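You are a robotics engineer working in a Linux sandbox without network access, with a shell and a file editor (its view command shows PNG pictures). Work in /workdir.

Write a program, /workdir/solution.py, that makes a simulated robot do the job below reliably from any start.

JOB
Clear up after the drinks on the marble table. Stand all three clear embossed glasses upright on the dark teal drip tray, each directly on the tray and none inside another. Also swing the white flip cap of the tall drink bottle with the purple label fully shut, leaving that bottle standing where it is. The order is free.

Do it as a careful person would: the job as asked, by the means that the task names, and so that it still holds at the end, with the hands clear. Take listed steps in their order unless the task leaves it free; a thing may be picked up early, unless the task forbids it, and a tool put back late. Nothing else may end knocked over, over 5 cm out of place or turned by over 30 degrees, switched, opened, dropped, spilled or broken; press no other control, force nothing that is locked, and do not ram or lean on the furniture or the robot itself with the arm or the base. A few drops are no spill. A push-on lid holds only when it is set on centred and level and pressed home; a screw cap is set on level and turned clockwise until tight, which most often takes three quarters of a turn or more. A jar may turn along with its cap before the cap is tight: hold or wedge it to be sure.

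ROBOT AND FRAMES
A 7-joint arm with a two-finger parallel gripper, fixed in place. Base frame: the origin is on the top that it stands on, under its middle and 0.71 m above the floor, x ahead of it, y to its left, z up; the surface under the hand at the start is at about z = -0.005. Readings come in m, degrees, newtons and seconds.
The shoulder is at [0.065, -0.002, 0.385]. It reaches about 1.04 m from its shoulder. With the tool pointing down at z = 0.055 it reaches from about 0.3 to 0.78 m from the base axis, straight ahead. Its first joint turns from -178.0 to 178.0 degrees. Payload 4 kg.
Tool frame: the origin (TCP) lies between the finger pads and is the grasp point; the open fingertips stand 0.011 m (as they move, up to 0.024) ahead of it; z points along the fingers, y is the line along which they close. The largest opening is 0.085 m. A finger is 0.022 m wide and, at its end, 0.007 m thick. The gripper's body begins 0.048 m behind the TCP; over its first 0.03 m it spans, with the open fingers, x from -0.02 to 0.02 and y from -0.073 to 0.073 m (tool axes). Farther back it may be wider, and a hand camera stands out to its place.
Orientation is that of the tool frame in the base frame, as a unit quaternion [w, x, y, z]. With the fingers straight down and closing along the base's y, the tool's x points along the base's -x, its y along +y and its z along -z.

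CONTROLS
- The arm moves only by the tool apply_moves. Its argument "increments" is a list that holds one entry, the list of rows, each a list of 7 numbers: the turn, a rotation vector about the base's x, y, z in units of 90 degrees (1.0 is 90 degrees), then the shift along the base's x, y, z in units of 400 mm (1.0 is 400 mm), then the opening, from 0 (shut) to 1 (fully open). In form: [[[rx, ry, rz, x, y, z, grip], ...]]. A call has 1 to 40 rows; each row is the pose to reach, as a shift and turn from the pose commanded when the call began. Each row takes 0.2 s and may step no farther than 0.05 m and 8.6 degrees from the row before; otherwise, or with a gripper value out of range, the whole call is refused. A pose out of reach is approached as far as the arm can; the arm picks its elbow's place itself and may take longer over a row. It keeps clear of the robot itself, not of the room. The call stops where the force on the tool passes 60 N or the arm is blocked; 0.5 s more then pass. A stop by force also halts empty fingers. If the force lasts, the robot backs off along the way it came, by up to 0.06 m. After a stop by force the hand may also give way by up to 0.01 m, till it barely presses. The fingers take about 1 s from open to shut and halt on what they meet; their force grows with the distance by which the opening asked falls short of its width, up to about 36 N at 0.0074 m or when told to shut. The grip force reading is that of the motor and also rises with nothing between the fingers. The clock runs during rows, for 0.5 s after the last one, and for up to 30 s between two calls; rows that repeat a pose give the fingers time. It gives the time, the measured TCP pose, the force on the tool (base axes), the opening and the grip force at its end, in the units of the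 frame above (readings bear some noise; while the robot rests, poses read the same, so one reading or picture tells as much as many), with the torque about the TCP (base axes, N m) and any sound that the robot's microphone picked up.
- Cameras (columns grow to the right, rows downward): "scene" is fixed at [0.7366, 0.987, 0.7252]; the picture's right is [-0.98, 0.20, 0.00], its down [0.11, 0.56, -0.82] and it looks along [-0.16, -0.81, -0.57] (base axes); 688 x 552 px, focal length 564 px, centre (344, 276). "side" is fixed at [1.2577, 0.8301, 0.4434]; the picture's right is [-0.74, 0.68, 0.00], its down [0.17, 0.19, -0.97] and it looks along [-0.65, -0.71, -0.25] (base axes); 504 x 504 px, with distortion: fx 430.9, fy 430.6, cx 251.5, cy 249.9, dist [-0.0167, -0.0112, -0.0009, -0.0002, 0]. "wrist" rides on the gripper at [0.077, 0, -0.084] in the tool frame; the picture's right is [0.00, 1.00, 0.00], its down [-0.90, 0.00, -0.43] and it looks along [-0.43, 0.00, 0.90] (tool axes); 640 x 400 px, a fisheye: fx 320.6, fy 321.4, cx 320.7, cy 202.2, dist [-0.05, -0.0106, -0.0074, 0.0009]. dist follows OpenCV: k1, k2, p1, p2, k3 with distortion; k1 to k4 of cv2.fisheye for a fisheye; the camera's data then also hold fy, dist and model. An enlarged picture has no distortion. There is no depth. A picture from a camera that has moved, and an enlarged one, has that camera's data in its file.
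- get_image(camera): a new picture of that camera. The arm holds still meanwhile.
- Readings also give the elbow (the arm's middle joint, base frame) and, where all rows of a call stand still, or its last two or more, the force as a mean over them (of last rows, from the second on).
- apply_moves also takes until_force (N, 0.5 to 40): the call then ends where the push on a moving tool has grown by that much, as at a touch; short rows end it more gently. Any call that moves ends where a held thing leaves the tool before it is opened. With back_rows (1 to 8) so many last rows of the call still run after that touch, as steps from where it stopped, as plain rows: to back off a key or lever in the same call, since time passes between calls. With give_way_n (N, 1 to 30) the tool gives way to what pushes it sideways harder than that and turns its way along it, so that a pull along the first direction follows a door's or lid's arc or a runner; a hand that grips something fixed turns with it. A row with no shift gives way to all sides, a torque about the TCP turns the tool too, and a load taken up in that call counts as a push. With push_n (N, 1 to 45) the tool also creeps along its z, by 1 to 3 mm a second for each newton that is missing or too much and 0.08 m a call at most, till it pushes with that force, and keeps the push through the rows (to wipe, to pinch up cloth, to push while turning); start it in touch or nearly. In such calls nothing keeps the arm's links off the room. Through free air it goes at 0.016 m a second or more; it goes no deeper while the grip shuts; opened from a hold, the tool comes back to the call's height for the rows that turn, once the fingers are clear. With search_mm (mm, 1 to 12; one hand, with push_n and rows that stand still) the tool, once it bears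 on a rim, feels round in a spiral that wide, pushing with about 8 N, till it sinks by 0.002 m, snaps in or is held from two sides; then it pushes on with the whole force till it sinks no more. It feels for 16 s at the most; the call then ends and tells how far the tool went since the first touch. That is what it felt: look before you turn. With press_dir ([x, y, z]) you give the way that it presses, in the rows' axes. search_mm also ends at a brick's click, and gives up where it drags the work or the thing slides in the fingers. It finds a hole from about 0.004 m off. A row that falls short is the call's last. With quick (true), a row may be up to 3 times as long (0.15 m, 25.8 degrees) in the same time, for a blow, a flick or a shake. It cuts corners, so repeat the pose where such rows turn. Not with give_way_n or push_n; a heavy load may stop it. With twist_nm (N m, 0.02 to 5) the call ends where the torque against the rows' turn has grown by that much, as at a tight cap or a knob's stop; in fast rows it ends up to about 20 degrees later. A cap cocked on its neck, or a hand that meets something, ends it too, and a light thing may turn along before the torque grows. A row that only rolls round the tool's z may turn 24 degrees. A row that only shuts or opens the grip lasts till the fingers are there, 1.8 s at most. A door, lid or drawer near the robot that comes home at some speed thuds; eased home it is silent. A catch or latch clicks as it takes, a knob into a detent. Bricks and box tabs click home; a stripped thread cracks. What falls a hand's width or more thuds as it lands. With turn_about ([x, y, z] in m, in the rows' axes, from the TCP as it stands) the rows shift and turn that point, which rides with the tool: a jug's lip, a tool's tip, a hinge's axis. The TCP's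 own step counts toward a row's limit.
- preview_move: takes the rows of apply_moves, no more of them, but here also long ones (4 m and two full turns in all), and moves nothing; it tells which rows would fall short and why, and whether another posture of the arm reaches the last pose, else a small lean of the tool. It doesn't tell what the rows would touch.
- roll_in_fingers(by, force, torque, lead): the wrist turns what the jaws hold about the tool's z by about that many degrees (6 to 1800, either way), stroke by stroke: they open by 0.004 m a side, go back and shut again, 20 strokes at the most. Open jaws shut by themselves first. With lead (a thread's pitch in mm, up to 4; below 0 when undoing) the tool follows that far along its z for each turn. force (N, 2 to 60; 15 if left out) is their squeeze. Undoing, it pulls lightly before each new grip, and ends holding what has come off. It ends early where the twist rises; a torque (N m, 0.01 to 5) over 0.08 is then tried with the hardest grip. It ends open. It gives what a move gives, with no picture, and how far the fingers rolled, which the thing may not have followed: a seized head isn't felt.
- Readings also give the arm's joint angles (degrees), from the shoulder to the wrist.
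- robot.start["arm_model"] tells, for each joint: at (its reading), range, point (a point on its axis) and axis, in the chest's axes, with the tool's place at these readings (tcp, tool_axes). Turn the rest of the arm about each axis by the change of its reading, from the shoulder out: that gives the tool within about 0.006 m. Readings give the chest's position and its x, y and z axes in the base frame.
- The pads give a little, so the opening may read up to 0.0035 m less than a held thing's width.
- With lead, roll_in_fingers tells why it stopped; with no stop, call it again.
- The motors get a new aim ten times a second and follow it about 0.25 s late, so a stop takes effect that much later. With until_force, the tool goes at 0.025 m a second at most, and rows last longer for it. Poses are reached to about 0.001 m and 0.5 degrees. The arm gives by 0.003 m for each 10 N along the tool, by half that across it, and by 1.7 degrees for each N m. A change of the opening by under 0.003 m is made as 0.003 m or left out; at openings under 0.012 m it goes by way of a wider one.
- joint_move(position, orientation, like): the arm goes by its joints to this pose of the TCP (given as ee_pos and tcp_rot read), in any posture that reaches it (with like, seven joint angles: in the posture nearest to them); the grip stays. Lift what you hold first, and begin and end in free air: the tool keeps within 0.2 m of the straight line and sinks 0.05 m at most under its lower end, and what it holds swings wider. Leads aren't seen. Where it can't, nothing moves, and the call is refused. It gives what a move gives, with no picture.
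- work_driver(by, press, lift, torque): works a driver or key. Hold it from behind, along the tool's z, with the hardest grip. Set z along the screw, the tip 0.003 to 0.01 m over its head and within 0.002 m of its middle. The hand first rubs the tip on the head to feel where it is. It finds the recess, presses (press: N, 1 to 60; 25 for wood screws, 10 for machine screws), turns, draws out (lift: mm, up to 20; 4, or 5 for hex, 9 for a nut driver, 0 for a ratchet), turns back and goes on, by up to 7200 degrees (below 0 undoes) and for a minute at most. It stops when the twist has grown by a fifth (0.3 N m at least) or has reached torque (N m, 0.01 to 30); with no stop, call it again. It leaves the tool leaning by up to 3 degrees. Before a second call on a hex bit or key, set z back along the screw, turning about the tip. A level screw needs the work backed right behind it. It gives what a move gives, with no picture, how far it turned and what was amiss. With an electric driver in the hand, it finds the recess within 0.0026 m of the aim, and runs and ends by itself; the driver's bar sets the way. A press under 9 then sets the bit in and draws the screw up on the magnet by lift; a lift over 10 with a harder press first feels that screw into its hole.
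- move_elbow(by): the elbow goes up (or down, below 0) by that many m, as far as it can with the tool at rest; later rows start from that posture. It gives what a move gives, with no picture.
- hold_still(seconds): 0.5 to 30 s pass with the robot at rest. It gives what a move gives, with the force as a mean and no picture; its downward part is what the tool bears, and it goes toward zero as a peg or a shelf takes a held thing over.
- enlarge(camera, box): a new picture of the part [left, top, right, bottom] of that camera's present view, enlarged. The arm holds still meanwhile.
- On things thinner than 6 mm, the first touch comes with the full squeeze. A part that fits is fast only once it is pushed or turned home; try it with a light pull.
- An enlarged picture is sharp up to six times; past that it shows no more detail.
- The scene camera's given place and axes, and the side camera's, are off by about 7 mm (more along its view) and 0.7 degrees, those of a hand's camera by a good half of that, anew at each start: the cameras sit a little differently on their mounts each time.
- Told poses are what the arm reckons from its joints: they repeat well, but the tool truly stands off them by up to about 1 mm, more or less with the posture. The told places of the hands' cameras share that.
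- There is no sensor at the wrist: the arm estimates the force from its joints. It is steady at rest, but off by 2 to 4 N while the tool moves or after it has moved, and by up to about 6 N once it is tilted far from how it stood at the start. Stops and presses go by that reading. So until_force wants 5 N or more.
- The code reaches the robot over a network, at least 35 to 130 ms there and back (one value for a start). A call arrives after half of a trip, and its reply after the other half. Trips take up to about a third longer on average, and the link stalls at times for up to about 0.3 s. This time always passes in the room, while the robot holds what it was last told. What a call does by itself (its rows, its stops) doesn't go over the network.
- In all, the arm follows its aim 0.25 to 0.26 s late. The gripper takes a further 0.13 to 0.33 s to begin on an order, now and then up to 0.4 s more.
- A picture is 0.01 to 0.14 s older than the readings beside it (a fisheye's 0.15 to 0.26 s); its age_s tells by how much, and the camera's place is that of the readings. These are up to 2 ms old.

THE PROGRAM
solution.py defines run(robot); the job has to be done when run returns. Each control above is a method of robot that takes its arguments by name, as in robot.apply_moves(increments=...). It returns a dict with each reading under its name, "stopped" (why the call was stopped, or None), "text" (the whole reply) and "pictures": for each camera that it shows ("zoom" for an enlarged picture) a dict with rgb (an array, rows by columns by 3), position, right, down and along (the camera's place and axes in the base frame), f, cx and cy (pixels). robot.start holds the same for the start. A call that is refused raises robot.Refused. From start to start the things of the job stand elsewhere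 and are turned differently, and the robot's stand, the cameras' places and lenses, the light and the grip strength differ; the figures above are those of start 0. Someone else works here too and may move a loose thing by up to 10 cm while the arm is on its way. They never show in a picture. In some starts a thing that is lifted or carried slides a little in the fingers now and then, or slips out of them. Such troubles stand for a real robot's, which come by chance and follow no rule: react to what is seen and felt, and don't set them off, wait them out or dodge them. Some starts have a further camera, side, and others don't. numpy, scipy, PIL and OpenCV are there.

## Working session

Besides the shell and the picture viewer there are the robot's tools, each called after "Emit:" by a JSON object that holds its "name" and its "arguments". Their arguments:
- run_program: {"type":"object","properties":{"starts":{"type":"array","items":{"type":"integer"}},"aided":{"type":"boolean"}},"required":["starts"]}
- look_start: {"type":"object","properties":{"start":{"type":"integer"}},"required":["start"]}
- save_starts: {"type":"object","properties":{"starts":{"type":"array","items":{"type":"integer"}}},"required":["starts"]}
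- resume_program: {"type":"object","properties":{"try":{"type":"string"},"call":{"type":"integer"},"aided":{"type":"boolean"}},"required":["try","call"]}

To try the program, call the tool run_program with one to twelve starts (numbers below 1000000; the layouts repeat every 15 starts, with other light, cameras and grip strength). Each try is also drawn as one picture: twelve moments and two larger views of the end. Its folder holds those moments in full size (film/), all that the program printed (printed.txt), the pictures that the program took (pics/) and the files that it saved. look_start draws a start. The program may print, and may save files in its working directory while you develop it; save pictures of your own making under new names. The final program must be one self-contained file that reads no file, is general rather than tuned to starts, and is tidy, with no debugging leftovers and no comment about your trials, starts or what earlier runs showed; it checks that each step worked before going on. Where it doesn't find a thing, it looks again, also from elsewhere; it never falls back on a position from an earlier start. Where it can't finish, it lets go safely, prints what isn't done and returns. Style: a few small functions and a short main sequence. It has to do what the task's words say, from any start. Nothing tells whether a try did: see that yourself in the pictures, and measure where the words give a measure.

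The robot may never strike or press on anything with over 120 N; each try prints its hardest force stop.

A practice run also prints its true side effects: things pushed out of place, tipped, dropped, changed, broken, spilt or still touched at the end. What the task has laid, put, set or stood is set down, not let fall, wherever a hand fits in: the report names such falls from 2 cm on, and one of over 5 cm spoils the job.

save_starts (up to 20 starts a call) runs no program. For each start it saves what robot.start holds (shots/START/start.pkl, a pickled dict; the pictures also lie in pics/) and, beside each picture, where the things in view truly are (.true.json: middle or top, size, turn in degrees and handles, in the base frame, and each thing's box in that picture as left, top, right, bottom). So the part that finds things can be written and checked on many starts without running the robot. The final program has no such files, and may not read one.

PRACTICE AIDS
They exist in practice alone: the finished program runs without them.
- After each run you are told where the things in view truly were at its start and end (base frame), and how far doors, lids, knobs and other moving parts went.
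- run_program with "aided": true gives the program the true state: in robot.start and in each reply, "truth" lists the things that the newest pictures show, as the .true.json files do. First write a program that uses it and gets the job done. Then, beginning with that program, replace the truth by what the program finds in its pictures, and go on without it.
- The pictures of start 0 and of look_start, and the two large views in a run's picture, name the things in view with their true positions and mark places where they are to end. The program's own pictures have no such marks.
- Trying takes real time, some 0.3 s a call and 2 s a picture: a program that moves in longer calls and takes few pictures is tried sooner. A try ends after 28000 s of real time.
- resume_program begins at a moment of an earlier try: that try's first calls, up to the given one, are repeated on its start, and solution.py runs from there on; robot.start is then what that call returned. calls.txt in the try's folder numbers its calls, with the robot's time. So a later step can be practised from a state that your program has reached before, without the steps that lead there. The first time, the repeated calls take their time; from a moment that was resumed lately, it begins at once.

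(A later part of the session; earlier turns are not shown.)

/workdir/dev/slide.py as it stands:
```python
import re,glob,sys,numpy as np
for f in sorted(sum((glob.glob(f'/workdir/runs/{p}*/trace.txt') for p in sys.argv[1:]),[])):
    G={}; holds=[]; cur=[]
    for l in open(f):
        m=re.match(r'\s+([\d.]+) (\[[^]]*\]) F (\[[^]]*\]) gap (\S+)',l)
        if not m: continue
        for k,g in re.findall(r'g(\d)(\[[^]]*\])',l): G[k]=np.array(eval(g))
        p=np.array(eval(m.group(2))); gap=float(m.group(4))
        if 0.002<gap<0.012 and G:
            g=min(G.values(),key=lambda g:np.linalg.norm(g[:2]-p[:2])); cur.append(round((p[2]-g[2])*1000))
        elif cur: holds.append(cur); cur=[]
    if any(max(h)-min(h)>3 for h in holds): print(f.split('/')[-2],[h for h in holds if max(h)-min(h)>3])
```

Emit:
{"name": "run_program", "arguments": {"starts": [639,123456,765432,603,205,614,626,628,620,622], "aided": true}}

```text
start 639: the program ran to its end; ended at 251 s after 178 calls; force stops 0; side effects: none; picture: runs/021_start639/film.png
truly, at the start (base frame, m): embossed glass middle [0.621, 0.321, 0.052], turned -62.0 degrees; drip tray middle [0.325, 0.182, 0.007], turned 4.0 degrees; embossed glass middle [0.716, 0.033, 0.052], turned -65.0 degrees; embossed glass middle [0.816, 0.245, 0.052], turned -142.0 degrees; bottle flip cap middle [0.942, -0.103, 0.209], turned to 128.0 degrees (shut 0.0, open 150.0); tea box flap middle [0.448, -0.357, 0.278], turned to 79.9 degrees (shut 0.0, open 160.0)
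truly, at the end (base frame, m): embossed glass middle [0.247, 0.206, 0.054], turned -7.0 degrees; drip tray middle [0.325, 0.182, 0.007], turned 4.0 degrees; embossed glass middle [0.327, 0.151, 0.054], turned -79.0 degrees; embossed glass middle [0.4, 0.216, 0.054], turned -145.0 degrees; bottle flip cap middle [0.972, -0.075, 0.211], turned to -0.0 degrees (shut 0.0, open 150.0)
truly, parts that move: bottle flip cap turns from 0 (shut) to 150 (open) degrees: 128 at the start, -0 to 128 on the way, -0 at the end; tea box flap turns from 0 (shut) to 160 (open) degrees: 79.9 at the start, 79.9 to 79.9 on the way, 79.9 at the end; left table drawer slides from 0 (shut) to 440 (open) mm: 0 at the start, 0 to 0 on the way, 0 at the end

start 123456: the program ran to its end; ended at 229 s after 163 calls; force stops 0; side effects: none; picture: runs/021_start123456/film.png
truly, at the start (base frame, m): embossed glass middle [0.675, 0.226, 0.048], turned 5.0 degrees; drip tray middle [0.356, 0.178, 0.003], turned -128.0 degrees; embossed glass middle [0.702, 0.382, 0.048], turned 126.0 degrees; embossed glass middle [0.811, 0.493, 0.048], turned -72.0 degrees; bottle flip cap middle [0.96, -0.022, 0.206], turned to 128.0 degrees (shut 0.0, open 150.0)
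truly, at the end (base frame, m): embossed glass middle [0.336, 0.1, 0.051], turned 4.0 degrees; drip tray middle [0.356, 0.178, 0.003], turned -128.0 degrees; embossed glass middle [0.334, 0.196, 0.051], turned 72.0 degrees; embossed glass middle [0.428, 0.221, 0.051], turned -75.0 degrees; bottle flip cap middle [0.986, 0.01, 0.207], turned to -0.0 degrees (shut 0.0, open 150.0)
truly, parts that move: bottle flip cap turns from 0 (shut) to 150 (open) degrees: 128 at the start, -0 to 128 on the way, -0 at the end; tea box flap turns from 0 (shut) to 160 (open) degrees: 79.9 at the start, 79.9 to 79.9 on the way, 79.9 at the end; left table drawer slides from 0 (shut) to 440 (open) mm: 0 at the start, 0 to 0 on the way, 0 at the end

start 765432: the program ran to its end; ended at 210 s after 146 calls; force stops 0; side effects: none; picture: runs/021_start765432/film.png
truly, at the start (base frame, m): embossed glass middle [0.587, 0.01, 0.048], turned -150.0 degrees; drip tray middle [0.354, 0.139, 0.004], turned -98.0 degrees; embossed glass middle [0.744, -0.075, 0.048], turned -60.0 degrees; embossed glass middle [0.636, 0.288, 0.048], turned 15.0 degrees; bottle flip cap middle [0.81, -0.236, 0.206], turned to 128.0 degrees (shut 0.0, open 150.0); tea box flap middle [0.316, -0.49, 0.274], turned to 79.9 degrees (shut 0.0, open 160.0); glass rack middle [0.524, -0.334, 0.111], turned -136.0 degrees; tall tea box middle [0.312, -0.517, 0.119], turned -98.0 degrees; desiccant sachet middle [0.658, -0.233, 0.0]; empty cake cup middle [0.679, -0.185, 0.014], turned -131.0 degrees; folded paper middle [0.251, -0.3, 0.002], its own corners [[0.178, -0.263, -0.004], [0.259, -0.334, -0.004], [0.284, -0.288, -0.004], [0.181, -0.258, -0.004]], 100% lying open
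truly, at the end (base frame, m): embossed glass middle [0.324, 0.143, 0.051], turned -117.0 degrees; drip tray middle [0.354, 0.139, 0.004], turned -98.0 degrees; embossed glass middle [0.396, 0.21, 0.051], turned -39.0 degrees; embossed glass middle [0.374, 0.06, 0.051], turned 11.0 degrees; bottle flip cap middle [0.84, -0.208, 0.207], turned to -0.0 degrees (shut 0.0, open 150.0)
truly, parts that move: bottle flip cap turns from 0 (shut) to 150 (open) degrees: 128 at the start, -0 to 128 on the way, -0 at the end; tea box flap turns from 0 (shut) to 160 (open) degrees: 79.9 at the start, 79.9 to 79.9 on the way, 79.9 at the end

start 603: the program ran to its end; ended at 250 s after 178 calls; force stops 0; side effects: none; picture: runs/021_start603/film.png
truly, at the start (base frame, m): embossed glass middle [0.649, 0.366, 0.047], turned 11.0 degrees; drip tray middle [0.507, -0.009, 0.003], turned -127.0 degrees; embossed glass middle [0.661, 0.158, 0.047], turned 151.0 degrees; embossed glass middle [0.815, 0.211, 0.047], turned 112.0 degrees; bottle flip cap middle [0.958, -0.119, 0.205], turned to 128.0 degrees (shut 0.0, open 150.0)
truly, at the end (base frame, m): embossed glass middle [0.575, 0.034, 0.05], turned -17.0 degrees; drip tray middle [0.508, -0.009, 0.003], turned -127.0 degrees; embossed glass middle [0.486, -0.089, 0.05], turned 123.0 degrees; embossed glass middle [0.482, 0.007, 0.05], turned 108.0 degrees; bottle flip cap middle [0.988, -0.091, 0.206], turned to -0.0 degrees (shut 0.0, open 150.0); tea box flap middle [0.465, -0.374, 0.273], turned to 79.9 degrees (shut 0.0, open 160.0); glass rack middle [0.672, -0.218, 0.11], turned -136.0 degrees; folded paper middle [0.4, -0.184, 0.001], its own corners [[0.326, -0.148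, -0.005], [0.407, -0.218, -0.005], [0.432, -0.173, -0.005], [0.329, -0.143, -0.005]], 100% lying open; folded paper middle [0.274, -0.169, 0.001], its own corners [[0.319, -0.125, 0.008], [0.224, -0.209, -0.005], [0.229, -0.214, -0.005], [0.323, -0.129, 0.008]], 100% lying open; empty cake cup middle [0.827, -0.068, 0.013], turned -131.0 degrees; folded paper middle [0.295, -0.235, 0.003], its own corners [[0.26, -0.185, 0.001], [0.297, -0.271, 0.0], [0.327, -0.251, -0.002], [0.264, -0.182, 0.0]], 100% lying open
truly, parts that move: bottle flip cap turns from 0 (shut) to 150 (open) degrees: 128 at the start, -0 to 128 on the way, -0 at the end; tea box flap turns from 0 (shut) to 160 (open) degrees: 79.9 at the start, 79.9 to 79.9 on the way, 79.9 at the end

start 205: the program ran to its end; ended at 262 s after 181 calls; force stops 0; side effects: none; picture: runs/021_start205/film.png
truly, at the start (base frame, m): embossed glass middle [0.663, 0.501, 0.051], turned 71.0 degrees; drip tray middle [0.348, 0.156, 0.007], turned 0.0 degrees; embossed glass middle [0.657, 0.162, 0.051], turned 50.0 degrees; embossed glass middle [0.806, 0.173, 0.051], turned 70.0 degrees; bottle flip cap middle [0.948, -0.088, 0.209], turned to 128.0 degrees (shut 0.0, open 150.0); tea box flap middle [0.454, -0.342, 0.277], turned to 79.9 degrees (shut 0.0, open 160.0); folded paper middle [0.389, -0.152, 0.005], its own corners [[0.316, -0.116, 0.0], [0.397, -0.186, -0.001], [0.422, -0.141, 0.0], [0.319, -0.111, 0.0]], 100% lying open; glass rack middle [0.662, -0.186, 0.114], turned -136.0 degrees; tall tea box middle [0.451, -0.37, 0.123], turned -98.0 degrees
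truly, at the end (base frame, m): embossed glass middle [0.424, 0.186, 0.054], turned 67.0 degrees; drip tray middle [0.348, 0.156, 0.007], turned 0.0 degrees; embossed glass middle [0.271, 0.185, 0.054], turned 79.0 degrees; embossed glass middle [0.348, 0.125, 0.054], turned 80.0 degrees; bottle flip cap middle [0.978, -0.059, 0.21], turned to -0.0 degrees (shut 0.0, open 150.0); folded paper middle [0.263, -0.137, 0.005], its own corners [[0.308, -0.093, 0.012], [0.214, -0.177, 0.0], [0.218, -0.182, 0.0], [0.312, -0.097, 0.012]], 100% lying open
truly, parts that move: bottle flip cap turns from 0 (shut) to 150 (open) degrees: 128 at the start, -0 to 128 on the way, -0 at the end; tea box flap turns from 0 (shut) to 160 (open) degrees: 79.9 at the start, 79.9 to 79.9 on the way, 79.9 at the end

start 614: the program ran to its end; ended at 213 s after 146 calls; force stops 0; side effects: none; picture: runs/021_start614/film.png
truly, at the start (base frame, m): embossed glass middle [0.114, -0.255, 0.049], turned -81.0 degrees; drip tray middle [0.471, -0.407, 0.005], turned -33.0 degrees; embossed glass middle [0.247, -0.307, 0.049], turned 106.0 degrees; embossed glass middle [0.359, -0.093, 0.049], turned -70.0 degrees; bottle flip cap middle [0.673, 0.001, 0.207], turned to 128.0 degrees (shut 0.0, open 150.0); drink bottle middle [0.647, 0.033, 0.104], turned -50.0 degrees; cotton pad middle [0.456, 0.14, 0.008], turned -94.0 degrees; cotton pad bag middle [0.457, 0.142, 0.005]; hair tie packet middle [0.328, 0.101, 0.005]; empty cake cup middle [0.611, -0.125, 0.015], turned -45.0 degrees; tissue sheet middle [0.393, 0.245, 0.051], its own corners [[0.376, 0.288, -0.003], [0.374, 0.287, 0.105], [0.36, 0.218, 0.105], [0.361, 0.219, -0.003]], 6% lying open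; tissue roll middle [0.376, 0.248, 0.055], turned -50.0 degrees; tissue sheet middle [0.367, 0.259, 0.052], its own corners [[0.361, 0.219, -0.003], [0.359, 0.218, 0.105], [0.407, 0.26, 0.107], [0.407, 0.256, -0.001]], 6% lying open; desiccant sachet middle [0.658, -0.15, 0.001]
truly, at the end (base frame, m): embossed glass middle [0.391, -0.389, 0.052], turned -50.0 degrees; drip tray middle [0.471, -0.408, 0.005], turned -33.0 degrees; embossed glass middle [0.518, -0.472, 0.052], turned 121.0 degrees; embossed glass middle [0.486, -0.38, 0.052], turned -93.0 degrees; bottle flip cap middle [0.647, 0.033, 0.208], turned to -0.0 degrees (shut 0.0, open 150.0); glass rack middle [0.748, -0.292, 0.112], turned -50.0 degrees; folded paper middle [0.693, -0.561, 0.003], its own corners [[0.651, -0.631, -0.003], [0.727, -0.556, -0.003], [0.684, -0.527, -0.003], [0.646, -0.628, -0.003]], 100% lying open; tea box flap middle [0.887, -0.511, 0.275], turned to 79.9 degrees (shut 0.0, open 160.0); empty cake cup middle [0.611, -0.125, 0.015], turned -45.0 degrees
truly, parts that move: bottle flip cap turns from 0 (shut) to 150 (open) degrees: 128 at the start, -0 to 128 on the way, -0 at the end; tea box flap turns from 0 (shut) to 160 (open) degrees: 79.9 at the start, 79.9 to 79.9 on the way, 79.9 at the end; left table drawer slides from 0 (shut) to 440 (open) mm: 0 at the start, 0 to 0 on the way, 0 at the end

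start 626: the program ran to its end; ended at 216 s after 137 calls; force stops 0; side effects: none; picture: runs/021_start626/film.png
truly, at the start (base frame, m): embossed glass middle [0.327, 0.124, 0.05], turned -68.0 degrees; drip tray middle [0.114, -0.341, 0.006], turned 73.0 degrees; embossed glass middle [0.512, 0.098, 0.05], turned 125.0 degrees; embossed glass middle [0.35, 0.27, 0.05], turned -115.0 degrees; bottle flip cap middle [0.757, -0.037, 0.208], turned to 128.0 degrees (shut 0.0, open 150.0)
truly, at the end (base frame, m): embossed glass middle [0.122, -0.422, 0.053], turned -174.0 degrees; drip tray middle [0.114, -0.341, 0.006], turned 73.0 degrees; embossed glass middle [0.086, -0.333, 0.053], turned 29.0 degrees; embossed glass middle [0.164, -0.277, 0.053], turned 131.0 degrees; bottle flip cap middle [0.759, 0.005, 0.209], turned to -0.0 degrees (shut 0.0, open 150.0); folded paper middle [0.294, -0.543, 0.004], its own corners [[0.297, -0.48, 0.011], [0.285, -0.606, -0.001], [0.292, -0.606, -0.001], [0.302, -0.48, 0.011]], 100% lying open; folded paper middle [0.396, -0.468, 0.004], its own corners [[0.318, -0.491, -0.001], [0.425, -0.487, -0.002], [0.411, -0.437, -0.001], [0.316, -0.486, -0.001]], 100% lying open
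truly, parts that move: bottle flip cap turns from 0 (shut) to 150 (open) degrees: 128 at the start, -0 to 128 on the way, -0 at the end; tea box flap turns from 0 (shut) to 160 (open) degrees: 79.9 at the start, 79.9 to 79.9 on the way, 79.9 at the end

start 628: the program ran to its end; ended at 207 s after 146 calls; force stops 0; side effects: none; picture: runs/021_start628/film.png
truly, at the start (base frame, m): embossed glass middle [0.369, 0.178, 0.05], turned 81.0 degrees; drip tray middle [0.072, -0.261, 0.005], turned -131.0 degrees; embossed glass middle [0.397, -0.222, 0.05], turned 51.0 degrees; embossed glass middle [0.303, -0.16, 0.05], turned -157.0 degrees; bottle flip cap middle [0.636, -0.402, 0.208], turned to 128.0 degrees (shut 0.0, open 150.0); glass rack middle [0.358, -0.52, 0.112], turned -132.0 degrees; empty cake cup middle [0.502, -0.36, 0.016], turned -127.0 degrees; drink bottle middle [0.663, -0.372, 0.104], turned -132.0 degrees; desiccant sachet middle [0.484, -0.41, 0.001]; tea box flap middle [0.162, -0.69, 0.276], turned to 79.9 degrees (shut 0.0, open 160.0)
truly, at the end (base frame, m): embossed glass middle [0.142, -0.22, 0.053], turned -18.0 degrees; drip tray middle [0.072, -0.261, 0.005], turned -131.0 degrees; embossed glass middle [0.048, -0.238, 0.053], turned -24.0 degrees; embossed glass middle [0.043, -0.335, 0.053], turned 140.0 degrees; bottle flip cap middle [0.664, -0.371, 0.209], turned to -0.0 degrees (shut 0.0, open 150.0); folded paper middle [0.084, -0.505, 0.003], its own corners [[0.008, -0.474, -0.002], [0.094, -0.539, -0.002], [0.115, -0.491, -0.002], [0.01, -0.469, -0.002]], 100% lying open; folded paper middle [-0.043, -0.499, 0.003], its own corners [[-0.001, -0.452, 0.01], [-0.09, -0.542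, -0.002], [-0.085, -0.547, -0.002], [0.003, -0.456, 0.01]], 100% lying open; tea box flap middle [0.162, -0.69, 0.276], turned to 79.9 degrees (shut 0.0, open 160.0); folded paper middle [-0.017, -0.563, 0.005], its own corners [[-0.056, -0.516, 0.003], [-0.013, -0.599, 0.003], [0.016, -0.577, 0.0], [-0.052, -0.512, 0.003]], 100% lying open
truly, parts that move: bottle flip cap turns from 0 (shut) to 150 (open) degrees: 128 at the start, -0 to 128 on the way, -0 at the end; tea box flap turns from 0 (shut) to 160 (open) degrees: 79.9 at the start, 79.9 to 79.9 on the way, 79.9 at the end

start 620: the program ran to its end; ended at 212 s after 137 calls; force stops 0; side effects: none; picture: runs/021_start620/film.png
truly, at the start (base frame, m): embossed glass middle [0.176, 0.648, 0.045], turned 143.0 degrees; drip tray middle [0.149, 0.351, 0.001], turned 1.0 degrees; embossed glass middle [0.332, 0.64, 0.045], turned -57.0 degrees; embossed glass middle [0.52, 0.542, 0.045], turned -80.0 degrees; bottle flip cap middle [0.748, 0.542, 0.203], turned to 128.0 degrees (shut 0.0, open 150.0); tea box flap middle [0.59, 0.01, 0.271], turned to 79.9 degrees (shut 0.0, open 160.0); tall tea box middle [0.608, -0.012, 0.116], turned -52.0 degrees; glass rack middle [0.621, 0.268, 0.107], turned -90.0 degrees; shopping bag middle [0.577, -0.065, 0.072]
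truly, at the end (base frame, m): embossed glass middle [0.149, 0.322, 0.048], turned 160.0 degrees; drip tray middle [0.149, 0.351, 0.001], turned 1.0 degrees; embossed glass middle [0.073, 0.379, 0.048], turned -61.0 degrees; embossed glass middle [0.226, 0.385, 0.048], turned -92.0 degrees; bottle flip cap middle [0.748, 0.583, 0.204], turned to -0.0 degrees (shut 0.0, open 150.0)
truly, parts that move: bottle flip cap turns from 0 (shut) to 150 (open) degrees: 128 at the start, -0 to 128 on the way, -0 at the end; tea box flap turns from 0 (shut) to 160 (open) degrees: 79.9 at the start, 79.9 to 79.9 on the way, 79.9 at the end

start 622: the program ran to its end; ended at 223 s after 152 calls; force stops 0; side effects: none; picture: runs/021_start622/film.png
truly, at the start (base frame, m): embossed glass middle [0.22, 0.265, 0.051], turned -56.0 degrees; drip tray middle [0.167, -0.288, 0.006], turned 158.0 degrees; embossed glass middle [0.442, 0.122, 0.051], turned 21.0 degrees; embossed glass middle [0.361, 0.281, 0.051], turned -43.0 degrees; bottle flip cap middle [0.757, 0.051, 0.208], turned to 128.0 degrees (shut 0.0, open 150.0); tea box flap middle [0.605, -0.483, 0.277], turned to 79.9 degrees (shut 0.0, open 160.0); glass rack middle [0.633, -0.225, 0.113], turned -89.0 degrees; folded paper middle [0.422, -0.401, 0.004], its own corners [[0.346, -0.429, -0.001], [0.453, -0.419, -0.001], [0.436, -0.369, -0.001], [0.344, -0.424, -0.001]], 100% lying open; tall tea box middle [0.623, -0.505, 0.122], turned -51.0 degrees; desiccant sachet middle [0.651, -0.058, 0.002]; empty cake cup middle [0.63, -0.009, 0.017], turned -84.0 degrees
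truly, at the end (base frame, m): embossed glass middle [0.228, -0.341, 0.053], turned -178.0 degrees; drip tray middle [0.167, -0.288, 0.006], turned 158.0 degrees; embossed glass middle [0.087, -0.285, 0.054], turned -71.0 degrees; embossed glass middle [0.179, -0.257, 0.053], turned -152.0 degrees; bottle flip cap middle [0.756, 0.092, 0.21], turned to -0.0 degrees (shut 0.0, open 150.0); folded paper middle [0.325, -0.483, 0.004], its own corners [[0.324, -0.42, 0.011], [0.32, -0.546, -0.001], [0.328, -0.546, -0.001], [0.33, -0.42, 0.011]], 100% lying open; folded paper middle [0.422, -0.401, 0.004], its own corners [[0.346, -0.429, -0.001], [0.453, -0.419, -0.001], [0.436, -0.369, -0.001], [0.344, -0.424, -0.001]], 100% lying open; folded paper middle [0.388, -0.512, 0.006], its own corners [[0.327, -0.504, 0.004], [0.415, -0.536, 0.004], [0.422, -0.5, 0.001], [0.328, -0.498, 0.004]], 100% lying open
truly, parts that move: bottle flip cap turns from 0 (shut) to 150 (open) degrees: 128 at the start, -0 to 128 on the way, -0 at the end; tea box flap turns from 0 (shut) to 160 (open) degrees: 79.9 at the start, 79.9 to 79.9 on the way, 79.9 at the end
```

```bash
cd /workdir; python3 dev/agg.py 021 | cut -c1-330; python3 dev/slide.py 02
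```

```text
021_start123456 a3ScPpc TGml TGml TGl TGml T presses 1 maxtilt 2 oor 0 ['s1', 's1', 's2', 's1']
021_start205 a3ScPpc TGml TGl TGml TGl TGml T presses 1 maxtilt 4 oor 0 ['s1', 's', 's2', 's0', 's3', 's1']
021_start603 a3ScPpc TGml TGl? TGl TGml TGml T presses 1 maxtilt 2 oor 0 ['s1', 's2', 's0', 's0']
021_start614 a3ScPpc TGml TGml TGml T presses 1 maxtilt 1 oor 0 ['s1', 's1', 's1']
021_start620 a2ScPpc TGml TGml TGml T presses 1 maxtilt 1 oor 0 ['s1', 's1', 's1']
021_start622 a2ScPpc TGl? TGml TGml TGml T presses 1 maxtilt 1 oor 0 ['s1', 's1', 's1']
021_start626 a2ScPpc TGml TGml TGml T presses 1 maxtilt 1 oor 0 ['s1', 's1', 's1']
021_start628 a1ScPpc TGml TGml TGml T presses 1 maxtilt 1 oor 0 ['s1', 's1', 's1']
021_start639 a1ScPpc TGl? TGml TGml TGl TGml T presses 1 maxtilt 8 oor 0 ['s1', 's1', 's2', 's01']
021_start765432 a1ScPpc TGml TGml TGml T presses 1 maxtilt 1 oor 0 ['s1', 's1', 's1']
survey 30 min s [(0.65, 1.0, '021_start626'), (0.66, 3.0, '021_start614'), (0.67, 3.6, '021_start628')] max e [(0.73, 5.4, '021_start603'), (0.75, 5.1, '021_start603')] BAD []
pinch_glass 89 min s [(0.49, 1.0, '021_start620'), (0.5, 1.4, '021_start628'), (0.53, 0.0, '021_start622')] max e [(0.64, 3.7, '021_start639'), (0.84, 3.6, '021_start639')] BAD []
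look_at_tray 70 min s [(0.53, 0.9, '021_start614'), (0.53, 2.7, '021_start628'), (0.53, 3.3, '021_start628')] max e [(0.67, 5.0, '021_start639'), (0.68, 4.9, '021_start639')] BAD []
look_for_glass 6 min s [(0.62, 2.0, '021_start639'), (0.74, 3.2, '021_start622'), (0.74, 4.5, '021_start603')] max e [(0.74, 4.5, '021_start603'), (0.82, 3.2, '021_start603')] BAD []
look_at_tray 48 min [(1.162332, -0.876, -0.126, 0.916, '021_start626'), (1.1630957, -1.542, 3.207, 1.002, '021_start628')] maxerr [(1.5929934, -1.469, 3.533, 0.171, '021_start628'), (1.4613647, -3.633, -0.876, 2.748, '021_start603')] z -2.031 3.73
tray_has_moved 30 min [(0.65361434, -2.428, 2.808, 0.852, '021_start614'), (0.7349213, -2.054, -1.938, 5.093, '021_start603')] maxerr [(1.3348162, -3.529, -3.378, 6.151, '021_start603'), (0.9926947, -4.297, -0.098, -0.137, '021_start639')] z -1.388 6.168
021_start205 [[40, 41, 53, 53, 53, 53], [40, 40, 42, 44, 49]]
021_start620 [[42, 42, 46, 47, 47]]
021_start639 [[39, 46, 47, 46, 46], [40, 48, 45, 45, 44]]
021_start765432 [[42, 42, 48, 48, 48]]
```

```bash
cd /workdir; wc dev/final.py; cat dev/final.py | sed -n 1,420p
```

```text
  741  4348 35184 dev/final.py
"""Shuts the bottle's flip cap and stands the three glasses on the drip tray.

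Everything is found with the wrist camera, by matching the things' known shapes to its pictures.
A glass is the point under its middle; the tray and the bottle are [x, y, z, yaw], z being the table's height
and the bottle's yaw pointing at the cap's hinge. A tool pose is [x, y, z, yaw, lean, tilt]: with no lean and tilt
the fingers point down and the camera stands out towards yaw; tilt swings the fingertips that way too.
"""
import contextlib
import itertools
from dataclasses import dataclass, field

import cv2
import numpy as np
from scipy import ndimage, sparse
from scipy.signal import fftconvolve
from scipy.sparse.csgraph import dijkstra
from scipy.spatial.transform import Rotation

DEG = np.pi / 180
UP = np.array([0.0, 0.0, 1.0])
ROUND = np.arange(0, 360, 2) * DEG

# The robot.
SHOULDER = np.array([0.06, 0.0, 0.385])
WRIST_REACH, HAND_LENGTH = (0.255, 0.712), 0.31
UPRIGHT_REACH, FULL_STRETCH = 0.66, 0.88
STAND_MIDDLE, STAND_HALF = np.array([0.03, 0.038]), np.array([0.107, 0.175])
CAMERA_MOUNT = np.array([0.077, 0.0, -0.085])
FULL_GAP, TRAVEL_Z = 0.085, 0.29
OPEN_PAD = [(x, 0.043, z) for x, z in ((0.0113, -0.025), (0.0113, 0.006), (0.008, 0.0093),
                                       (-0.008, 0.0093), (-0.0113, 0.006), (-0.0113, -0.025))]
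SHUT_FINGERTIPS = np.array([[x, y * side, z] for x in (-0.011, 0.011) for side in (-1, 1)
                            for y, z in ((0.0055, 0.024), (0.0115, 0.013))])

# The glasses and the tray.
GLASS_HEIGHT, GLASS_RADIUS, RIM_RADIUS = 0.104, 0.042, 0.04
PINCH_HEIGHT, PINCH_RADIUS, WALL_LEAN = 0.094, 0.0385, 4 * DEG
TRAY_QUARTER = np.array([(0.125, 0), (0.125, 0.055), (0.121, 0.067), (0.112, 0.0755),
                         (0.1, 0.079), (0.081, 0.079), (0.081, 0.09)])
TRAY_EDGE_HEIGHT = 0.012
SLOTS = np.array([[-0.076, -0.03, 0], [0, 0.03, 0], [0.076, -0.03, 0]])
SLOT_PLAY = 0.008

# The bottle. Rings are (radius, height, sense); label bands are (height, (log red/green, log green/blue)).
BOTTLE_RADIUS, CAP_DEPTH, CAP_SWING = 0.0345, 0.0155, 128 * DEG
HINGE = np.array([0.0198, 0.0, 0.1997])
NECK_RINGS = [(0.0143, 0.2125, -1), (0.0125, 0.2125, 1), (0.0178, 0.1935, -1)]
CAP_RINGS = [(0.017, 0.2, 1), (0.0145, 0.2, 1), (0.017, 0.214, 1)]
CAPPED_RINGS = [(0.0168, 0.215, -1), (0.0178, 0.193, -1)]
CREAM, PURPLE, ORANGE = (0.07, 0.08), (0.36, -0.12), (0.17, 0.16)
LABEL_BANDS = [(0.022, CREAM), (0.047, ORANGE), (0.07, CREAM), (0.085, CREAM),
               (0.107, PURPLE), (0.122, PURPLE), (0.143, CREAM), (0.158, CREAM)]


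# ---------------------------------------------------------------- geometry

def norm(v):
    return np.linalg.norm(v, axis=-1)


def heading(angle):
    return np.stack([np.cos(angle), np.sin(angle), np.zeros_like(angle)], -1)


def bearing(p, origin=SHOULDER):
    return np.arctan2(p[..., 1] - origin[..., 1], p[..., 0] - origin[..., 0])


def apart(a, b):
    """Distance as seen from above."""
    return norm(a[..., :2] - b[..., :2])


def nearest(points, things):
    """Distance, as seen from above, to the nearest of the things."""
    return np.min([apart(points, thing) for thing in things], axis=0, initial=np.inf)


def at_height(p, z):
    return np.concatenate([p[..., :2], np.full_like(p[..., :1], z)], -1)


def plane(middle, half, step):
    """A level grid of points; half is its half width, or its half widths in x and y."""
    ticks = [np.arange(-h, h + step / 2, step) for h in np.broadcast_to(half, 2)]
    return middle[:3] + np.stack(np.meshgrid(*ticks, 0, indexing="ij"), -1)[:, :, 0]


def polyline(corners, count):
    length = np.r_[0, np.cumsum(norm(np.diff(corners, axis=0)))]
    return np.array([np.interp(np.linspace(0, length[-1], count), length, c) for c in np.transpose(corners)]).T


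def circles(rings):
    return np.array([radius * heading(sense * ROUND[::5]) + z * UP for radius, z, sense in rings])


def placed(points, poses):
    """Where a thing's own points are when it stands at [x, y, z, yaw]."""
    origin, yaw = poses[..., None, :3], poses[..., None, 3]
    return origin + points[..., :1] * heading(yaw) + points[..., 1:2] * heading(yaw + 90 * DEG) + points[..., 2:] * UP


def turn_of(pose):
    yaw, lean, tilt = pose[3:]
    return Rotation.from_euler("ZXY", [yaw, lean, -tilt]) * Rotation.from_euler("x", np.pi)


def shifted(pose, shift):
    return pose + np.r_[shift, 0, 0, 0]


def reachable(pose):
    wrist = pose[:3] - HAND_LENGTH * turn_of(pose).apply(UP)
    return WRIST_REACH[0] < norm(wrist - SHOULDER) < WRIST_REACH[1]


AREA_MIDDLE, AREA_HALF, CELL = np.array([0.5, 0.0, -0.005]), (0.62, 1.0), 0.005
GRID = plane(AREA_MIDDLE, AREA_HALF, CELL)
TRAY_HALF = np.r_[TRAY_QUARTER, TRAY_QUARTER[::-1] * [-1, 1]]
TRAY_EDGE = at_height(polyline(np.r_[TRAY_HALF, -TRAY_HALF[1:]], 160), TRAY_EDGE_HEIGHT)


def cell_of(p):
    return tuple(np.clip(np.round((p - GRID[0, 0])[:2] / CELL).astype(int), 0, np.array(GRID.shape[:2]) - 1))


# ---------------------------------------------------------------- pictures

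def sample(image, pixels):
    """The image's values at the pixels, NaN outside it."""
    rows = pixels.reshape(-1, pixels.shape[-2], 2).astype(np.float32)
    values = cv2.remap(image, rows, None, cv2.INTER_LINEAR, borderValue=[np.nan] * 4)
    return values.reshape(pixels.shape[:-1] + image.shape[2:])


class View:
    """A picture's log brightness (shade) and colour relative to grey (tint), with its camera."""

    def __init__(self, picture, mount_error):
        self.picture = picture
        self.axes = np.array([picture["right"], picture["down"], picture["along"]])
        self.place = picture["position"] + mount_error @ self.axes
        rgb = picture["rgb"].astype(np.float32)
        self.shade = cv2.GaussianBlur(np.log(rgb.mean(-1) + 8), (0, 0), 0.8)
        self.tint = -np.diff(np.log(cv2.GaussianBlur(rgb, (0, 0), 1.2) + 4))
        self.tint -= np.median(self.tint[self.shade >= np.median(self.shade)], axis=0)

    def pixels(self, points):
        lens = self.picture
        x, y, z = np.moveaxis((points - self.place) @ self.axes.T, -1, 0)
        if lens.get("model") == "fisheye":
            off_axis = np.hypot(x, y) + 1e-9
            angle = np.minimum(np.arctan2(off_axis, z), 1.3)
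            scale = angle * np.polyval([*lens["dist"][::-1], 1], angle ** 2) / off_axis
        else:
            scale = 1 / np.maximum(z, 1e-3)
        return np.stack([lens["cx"] + lens["f"] * x * scale, lens["cy"] + lens.get("fy", lens["f"]) * y * scale], -1)

    def hide_open_fingers(self):
        row, column = np.indices(self.shade.shape)
        out, down = abs(column - self.picture["cx"]), row - self.picture["cy"]
        hidden = (np.hypot(out, down) > 312) | (row > np.interp(out, [70, 85, 170, 260], [345, 230, 230, 325]))
        self.shade[hidden] = self.tint[hidden] = np.nan


def contrast(views, curves, width, soft=0.1, signed=True):
    """The mean step in brightness across each set of curves in space, taken at width to either side.

    If signed, a step counts as positive where a curve that runs anticlockwise is darker inside.
    """
    total = 0
    for view in views:
        pixels = view.pixels(curves)
        along = np.gradient(pixels, axis=-2)
        across = along[..., ::-1] * [-1, 1] / (norm(along)[..., None] + 1e-9)
        across *= width * view.picture["f"] / norm(curves[0, 0, 0] - view.place)
        step = np.nan_to_num(sample(view.shade, pixels + across) - sample(view.shade, pixels - across))
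        total += np.arcsinh((step if signed else abs(step)) / soft).mean((1, 2))
    return total / len(views)


def scan(views, curves, poses, signed=True):
    """Of these poses for a thing made of the curves, the one with the most contrast, and that contrast."""
    scores = contrast(views, placed(curves, poses[:, None]), 0.001, signed=signed)
    return poses[scores.argmax()], scores.max()


def fit(views, curves, pose, spread, widths, **scoring):
    """Like scan, but homes in on the best pose from a rough one, with ever narrower widths."""
    random = np.random.default_rng(0)
    scatter = np.diag(np.square(spread))
    for width in np.geomspace(*widths, 14):
        poses = random.multivariate_normal(pose, scatter, 300)
        scores = contrast(views, placed(curves, poses[:, None]), width, **scoring)
        best = poses[np.argsort(-scores)[:20]]
        scatter = 0.3 * scatter + 0.7 * (best - pose).T @ (best - pose) / len(best)
        pose = best.mean(0)
    return pose, scores.max()


def match(features, step, outline, expected):
    """How well a grid of complex features agrees with those expected along an outline centred on each cell."""
    cells = np.round(outline[:, :2] / step).astype(int)
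    half = abs(cells).max()
    kernel = np.zeros((2 * half + 1, 2 * half + 1), np.complex64)
    np.add.at(kernel, tuple((half - cells).T), np.conj(expected) / len(expected))
    return fftconvolve(features, kernel, "same").real


def slope(image, blur, **options):
    """The blurred image's gradient, as complex numbers."""
    x, y = (ndimage.gaussian_filter(image, blur, order, **options) for order in ((1, 0), (0, 1)))
    return blur * (x + 1j * y)


def saturated(features, soft):
    features = np.nan_to_num(features)
    return features / (abs(features) + soft)


# ---------------------------------------------------------------- finding things

def find_mount_error(views, place, turn):
    """How far the camera sits from its told place, judged by the open pads; place and turn go with views[-1]."""
    steady = View(views[-1].picture, np.zeros(3))
    steady.shade = np.mean([view.shade for view in views], axis=0)
    pad = polyline(OPEN_PAD, 50)
    pads = place + np.array([pad, pad * [-1, -1, 1]]) @ turn.as_matrix().T
    seeming_shift, _ = fit([steady], pads, np.zeros(4), [0.006, 0.006, 0.008, 0], (0.004, 0.0003))
    return -steady.axes @ seeming_shift[:3]


def rim_map(view, points, step):
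    """How much each point looks like the middle of a rim: a thin dark ring, an outline, and less teal than the tray."""
    pixels, blur = view.pixels(points), 0.0016 / step
    shade, teal = sample(view.shade, pixels), np.maximum(-sample(view.tint, pixels)[..., 0], 0.03)
    xx, yy, xy = (ndimage.gaussian_filter(shade, blur, order) for order in ((2, 0), (0, 2), (1, 1)))
    lines, edges = saturated((xx - yy + 2j * xy) * blur ** 2, 0.03), saturated(slope(shade, blur), 0.03)
    ring, outward = heading(ROUND), np.exp(1j * ROUND)
    return (0.65 * match(lines, step, RIM_RADIUS * ring, outward ** 2)
            + 0.4 * match(edges * np.exp(1j * np.angle(edges)), step, GLASS_RADIUS * ring, outward ** 2)
            + 0.55 * match(saturated(slope(teal, blur), 0.012), step, GLASS_RADIUS * ring, outward))


def find_glasses(views, middle, half, step, expected=()):
    """Up to three upright glasses in an area; where one is expected, a fainter rim will do."""
    feet = plane(middle, half, step)
    maps = np.array([rim_map(view, feet + GLASS_HEIGHT * UP, step) for view in views])
    two_best = np.sort(ndimage.maximum_filter(maps, (1, 7, 7)), axis=0)[-2:].mean(0)
    scores, found = (maps.max(0) + two_best) / 2 + 0.1 * (nearest(feet, expected) < 0.012), []
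    while len(found) < 3 and scores.max() > 0.46:
        found.append(feet.reshape(-1, 3)[scores.argmax()])
        scores[apart(feet, found[-1]) < 0.07] = 0
    return found


def find_tray(views, middle, half):
    """The tray's rough pose, by its dark outline on the table, or None."""
    points, edges, seen = plane(middle, half, CELL), 0, 0.3
    for view in views:
        slopes = slope(sample(view.shade, view.pixels(points + TRAY_EDGE_HEIGHT * UP)), 0.8, radius=2)
        edges, seen = edges + saturated(slopes, 0.08), seen + np.isfinite(slopes)
    options = []
    for yaw in np.arange(0, 180, 4) * DEG:
        outline = placed(TRAY_EDGE, np.array([0, 0, 0, yaw]))
        outward = np.gradient(outline, axis=0) @ [-1j, 1, 0]
        scores = match(edges / seen, CELL, outline, outward / abs(outward))
        options.append((scores.max(), *points.reshape(-1, 3)[scores.argmax()], yaw))
    score, *tray = max(options)
    return np.array(tray) if score > 0.2 else None


def measure_tray(views, near):
    """The tray's exact pose in close views, or None."""
    rough = find_tray(views, near, 0.3)
    if rough is None:
        return None
    tray, score = fit(views, TRAY_EDGE, rough, [0.004, 0.004, 0.004, 0.04], (0.006, 0.002), soft=0.3)
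    return tray if score > 0.55 else None


def label_map(view):
    """How much the colours over each cell of the grid are those of the bottle's label."""
    facing, likeness = bearing(view.place, GRID), []
    for turn in (-0.6, 0, 0.6):
        wall = GRID + BOTTLE_RADIUS * heading(facing + turn)
        for z, colour in LABEL_BANDS:
            miss = norm(sample(view.tint, view.pixels(wall + z * UP)) - colour) / (0.55 * norm(colour))
            likeness.append(np.nan_to_num(np.exp(-miss ** 2)))
    return ndimage.maximum_filter(np.mean(likeness, axis=0), 2)


def find_bottle(views):
    """The bottle's rough place, or None."""
    scores = np.sort([label_map(view) for view in views], axis=0)[-3:].mean(0)
    return np.r_[GRID.reshape(-1, 3)[scores.argmax()], 0] if scores.max() > 0.4 else None


def bottle_curves(cap_down):
    """The edges of the bottle's white top."""
    if cap_down:
        return circles(CAPPED_RINGS)
    cap = HINGE + (circles(CAP_RINGS) - HINGE) @ Rotation.from_euler("y", CAP_SWING).as_matrix().T
    return np.r_[circles(NECK_RINGS), cap]


def poses_round(pose):
    spots = plane(pose, 0.03, 0.001).reshape(-1, 3)
    return np.c_[spots, np.full(len(spots), pose[3])]


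def measure_bottle(views, near):
    """The bottle's exact pose in a close view, or None, and whether its cap is down."""
    bare, bare_score = scan(views, circles(NECK_RINGS), poses_round(near))
    capped, capped_score = scan(views, circles(CAPPED_RINGS), poses_round(near))
    cap_down = bare_score < 0.65 * capped_score
    if (capped_score if cap_down else bare_score) < 1:
        return None, False
    curves = bottle_curves(cap_down)
    rough = capped if cap_down else scan(views, curves, bare + ROUND[:, None] * [0, 0, 0, 1], signed=False)[0]
    spread = [0.0015, 0.0015, 0, 0] if cap_down else [0.0015, 0.0015, 0.003, 0.04]
    return fit(views, curves, rough, spread, (0.001, 0.0004), signed=False)[0], cap_down


def find_clutter(views):
    """The cells of the grid that look like bare, grey table in none of the views."""
    busy = [sample(norm(view.tint) + 3 * np.hypot(*np.gradient(view.shade)), view.pixels(GRID)) for view in views]
    return np.fmin.reduce(ndimage.gaussian_filter(busy, (0, 1.5, 1.5), truncate=2)) > 0.1


# ---------------------------------------------------------------- the arm

class Blocked(Exception):
    """The arm didn't get to the end of a way that should have been free."""


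class Arm:
    def __init__(self, robot):
        self.robot, self.reading = robot, robot.start
        self.gap, self.pinching, self.mount_error = FULL_GAP, False, np.zeros(3)

    @property
    def turn(self):
        return Rotation.from_quat(np.roll(self.reading["tcp_rot"], -1))

    @property
    def pose(self):
        """The tool's pose, its yaw within half a turn of the way the arm points."""
        place = np.array(self.reading["ee_pos"])
        yaw, lean, tilt = (self.turn * Rotation.from_euler("x", np.pi)).as_euler("ZXY")
        roll = (yaw - bearing(place) + np.pi) % (2 * np.pi) - np.pi
        return np.array([*place, bearing(place) + roll, lean, -tilt])

    @property
    def holding(self):
        return self.pinching and self.reading["finger_gap"] > 0.002

    def rows(self, poses, **options):
        """Runs one row for each pose; tells whether the last one was reached without a stop."""
        rows = [[*(turn_of(pose) * self.turn.inv()).as_rotvec() / (90 * DEG),
                 *(pose[:3] - self.reading["ee_pos"]) / 0.4, self.gap / FULL_GAP] for pose in poses]
        self.reading = self.robot.apply_moves(increments=[np.array(rows).tolist()], **options)
        return not self.reading["stopped"] and norm(poses[-1][:3] - self.reading["ee_pos"]) < 0.01

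    def move(self, *poses, speed=0.2, **options):
        """Goes through the poses in straight lines; tells whether it got there without a stop."""
        way = np.array([self.pose, *poses])
        legs = np.diff(way, axis=0)
        due = np.r_[0, np.cumsum(np.maximum(norm(legs[:, :3]) / (0.2 * speed), norm(legs[:, 3:]) / (7 * DEG)))]
        ticks = np.linspace(0, due[-1], int(due[-1]) + 2)[1:]
        way = np.array([np.interp(ticks, due, column) for column in way.T]).T
        return all(self.rows(part, **options) for part in np.array_split(way, (len(way) + 39) // 40))

    def travel(self, goal):
        """Goes up, round the base above the things on the table, and down to the goal."""
        ends = np.array([self.pose, goal])
        arc = np.linspace(*ends, 12)
        radius, angle = np.linspace(*apart(ends, SHOULDER), 12), np.linspace(*bearing(ends), 12)
        arc[:, :2] = (SHOULDER + radius[:, None] * heading(angle))[:, :2]
        arc[:, 2] = np.maximum(arc[:, 2], TRAVEL_Z)
        if not self.move(*arc, goal):
            raise Blocked(self.reading["stopped"] or "a pose is out of reach")

    def unwind(self):
        """Takes up the plain elbow-up posture, from which no joint runs into its end anywhere over the table."""
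        angle = bearing(self.pose)
        pose = np.array([*at_height(SHOULDER + 0.4 * heading(angle), 0.42), angle, 0, 0])
        with contextlib.suppress(self.robot.Refused):
            self.reading = self.robot.joint_move(position=pose[:3].tolist(), like=[angle / DEG, 13, 0, 89, 0, 78, 0],
                                                 orientation=np.roll(turn_of(pose).as_quat(), 1).tolist())

    def jaws(self, gap):
        self.gap, self.pinching = gap, gap == 0
        self.reading = self.robot.apply_moves(increments=[[[0, 0, 0, 0, 0, 0, gap / FULL_GAP]]])

    def look(self):
        """A wrist picture, taken once the arm has come to rest."""
        self.reading = self.robot.hold_still(seconds=0.5)
        return View(self.robot.get_image(camera="wrist")["pictures"]["wrist"], self.mount_error)

    def look_closely(self, point, half):
        """A wrist picture, and an enlarged one of so many pixels round the point."""
        wide = self.look()
        middle = np.clip(wide.pixels(point), half, np.array(wide.shade.shape[::-1]) - half).astype(int)
        zoom = self.robot.enlarge(camera="wrist", box=np.r_[middle - half, middle + half].tolist())
        return [wide, View(zoom["pictures"]["zoom"], self.mount_error)]


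# ---------------------------------------------------------------- looking round

@dataclass
class Scene:
    """What is known of the table.

    clutter_room is each grid cell's distance to the other things on it; misses counts failed pinches in a row.
    """
    tray: np.ndarray = None
    bottle: np.ndarray = None
    glasses: list = field(default_factory=list)
```

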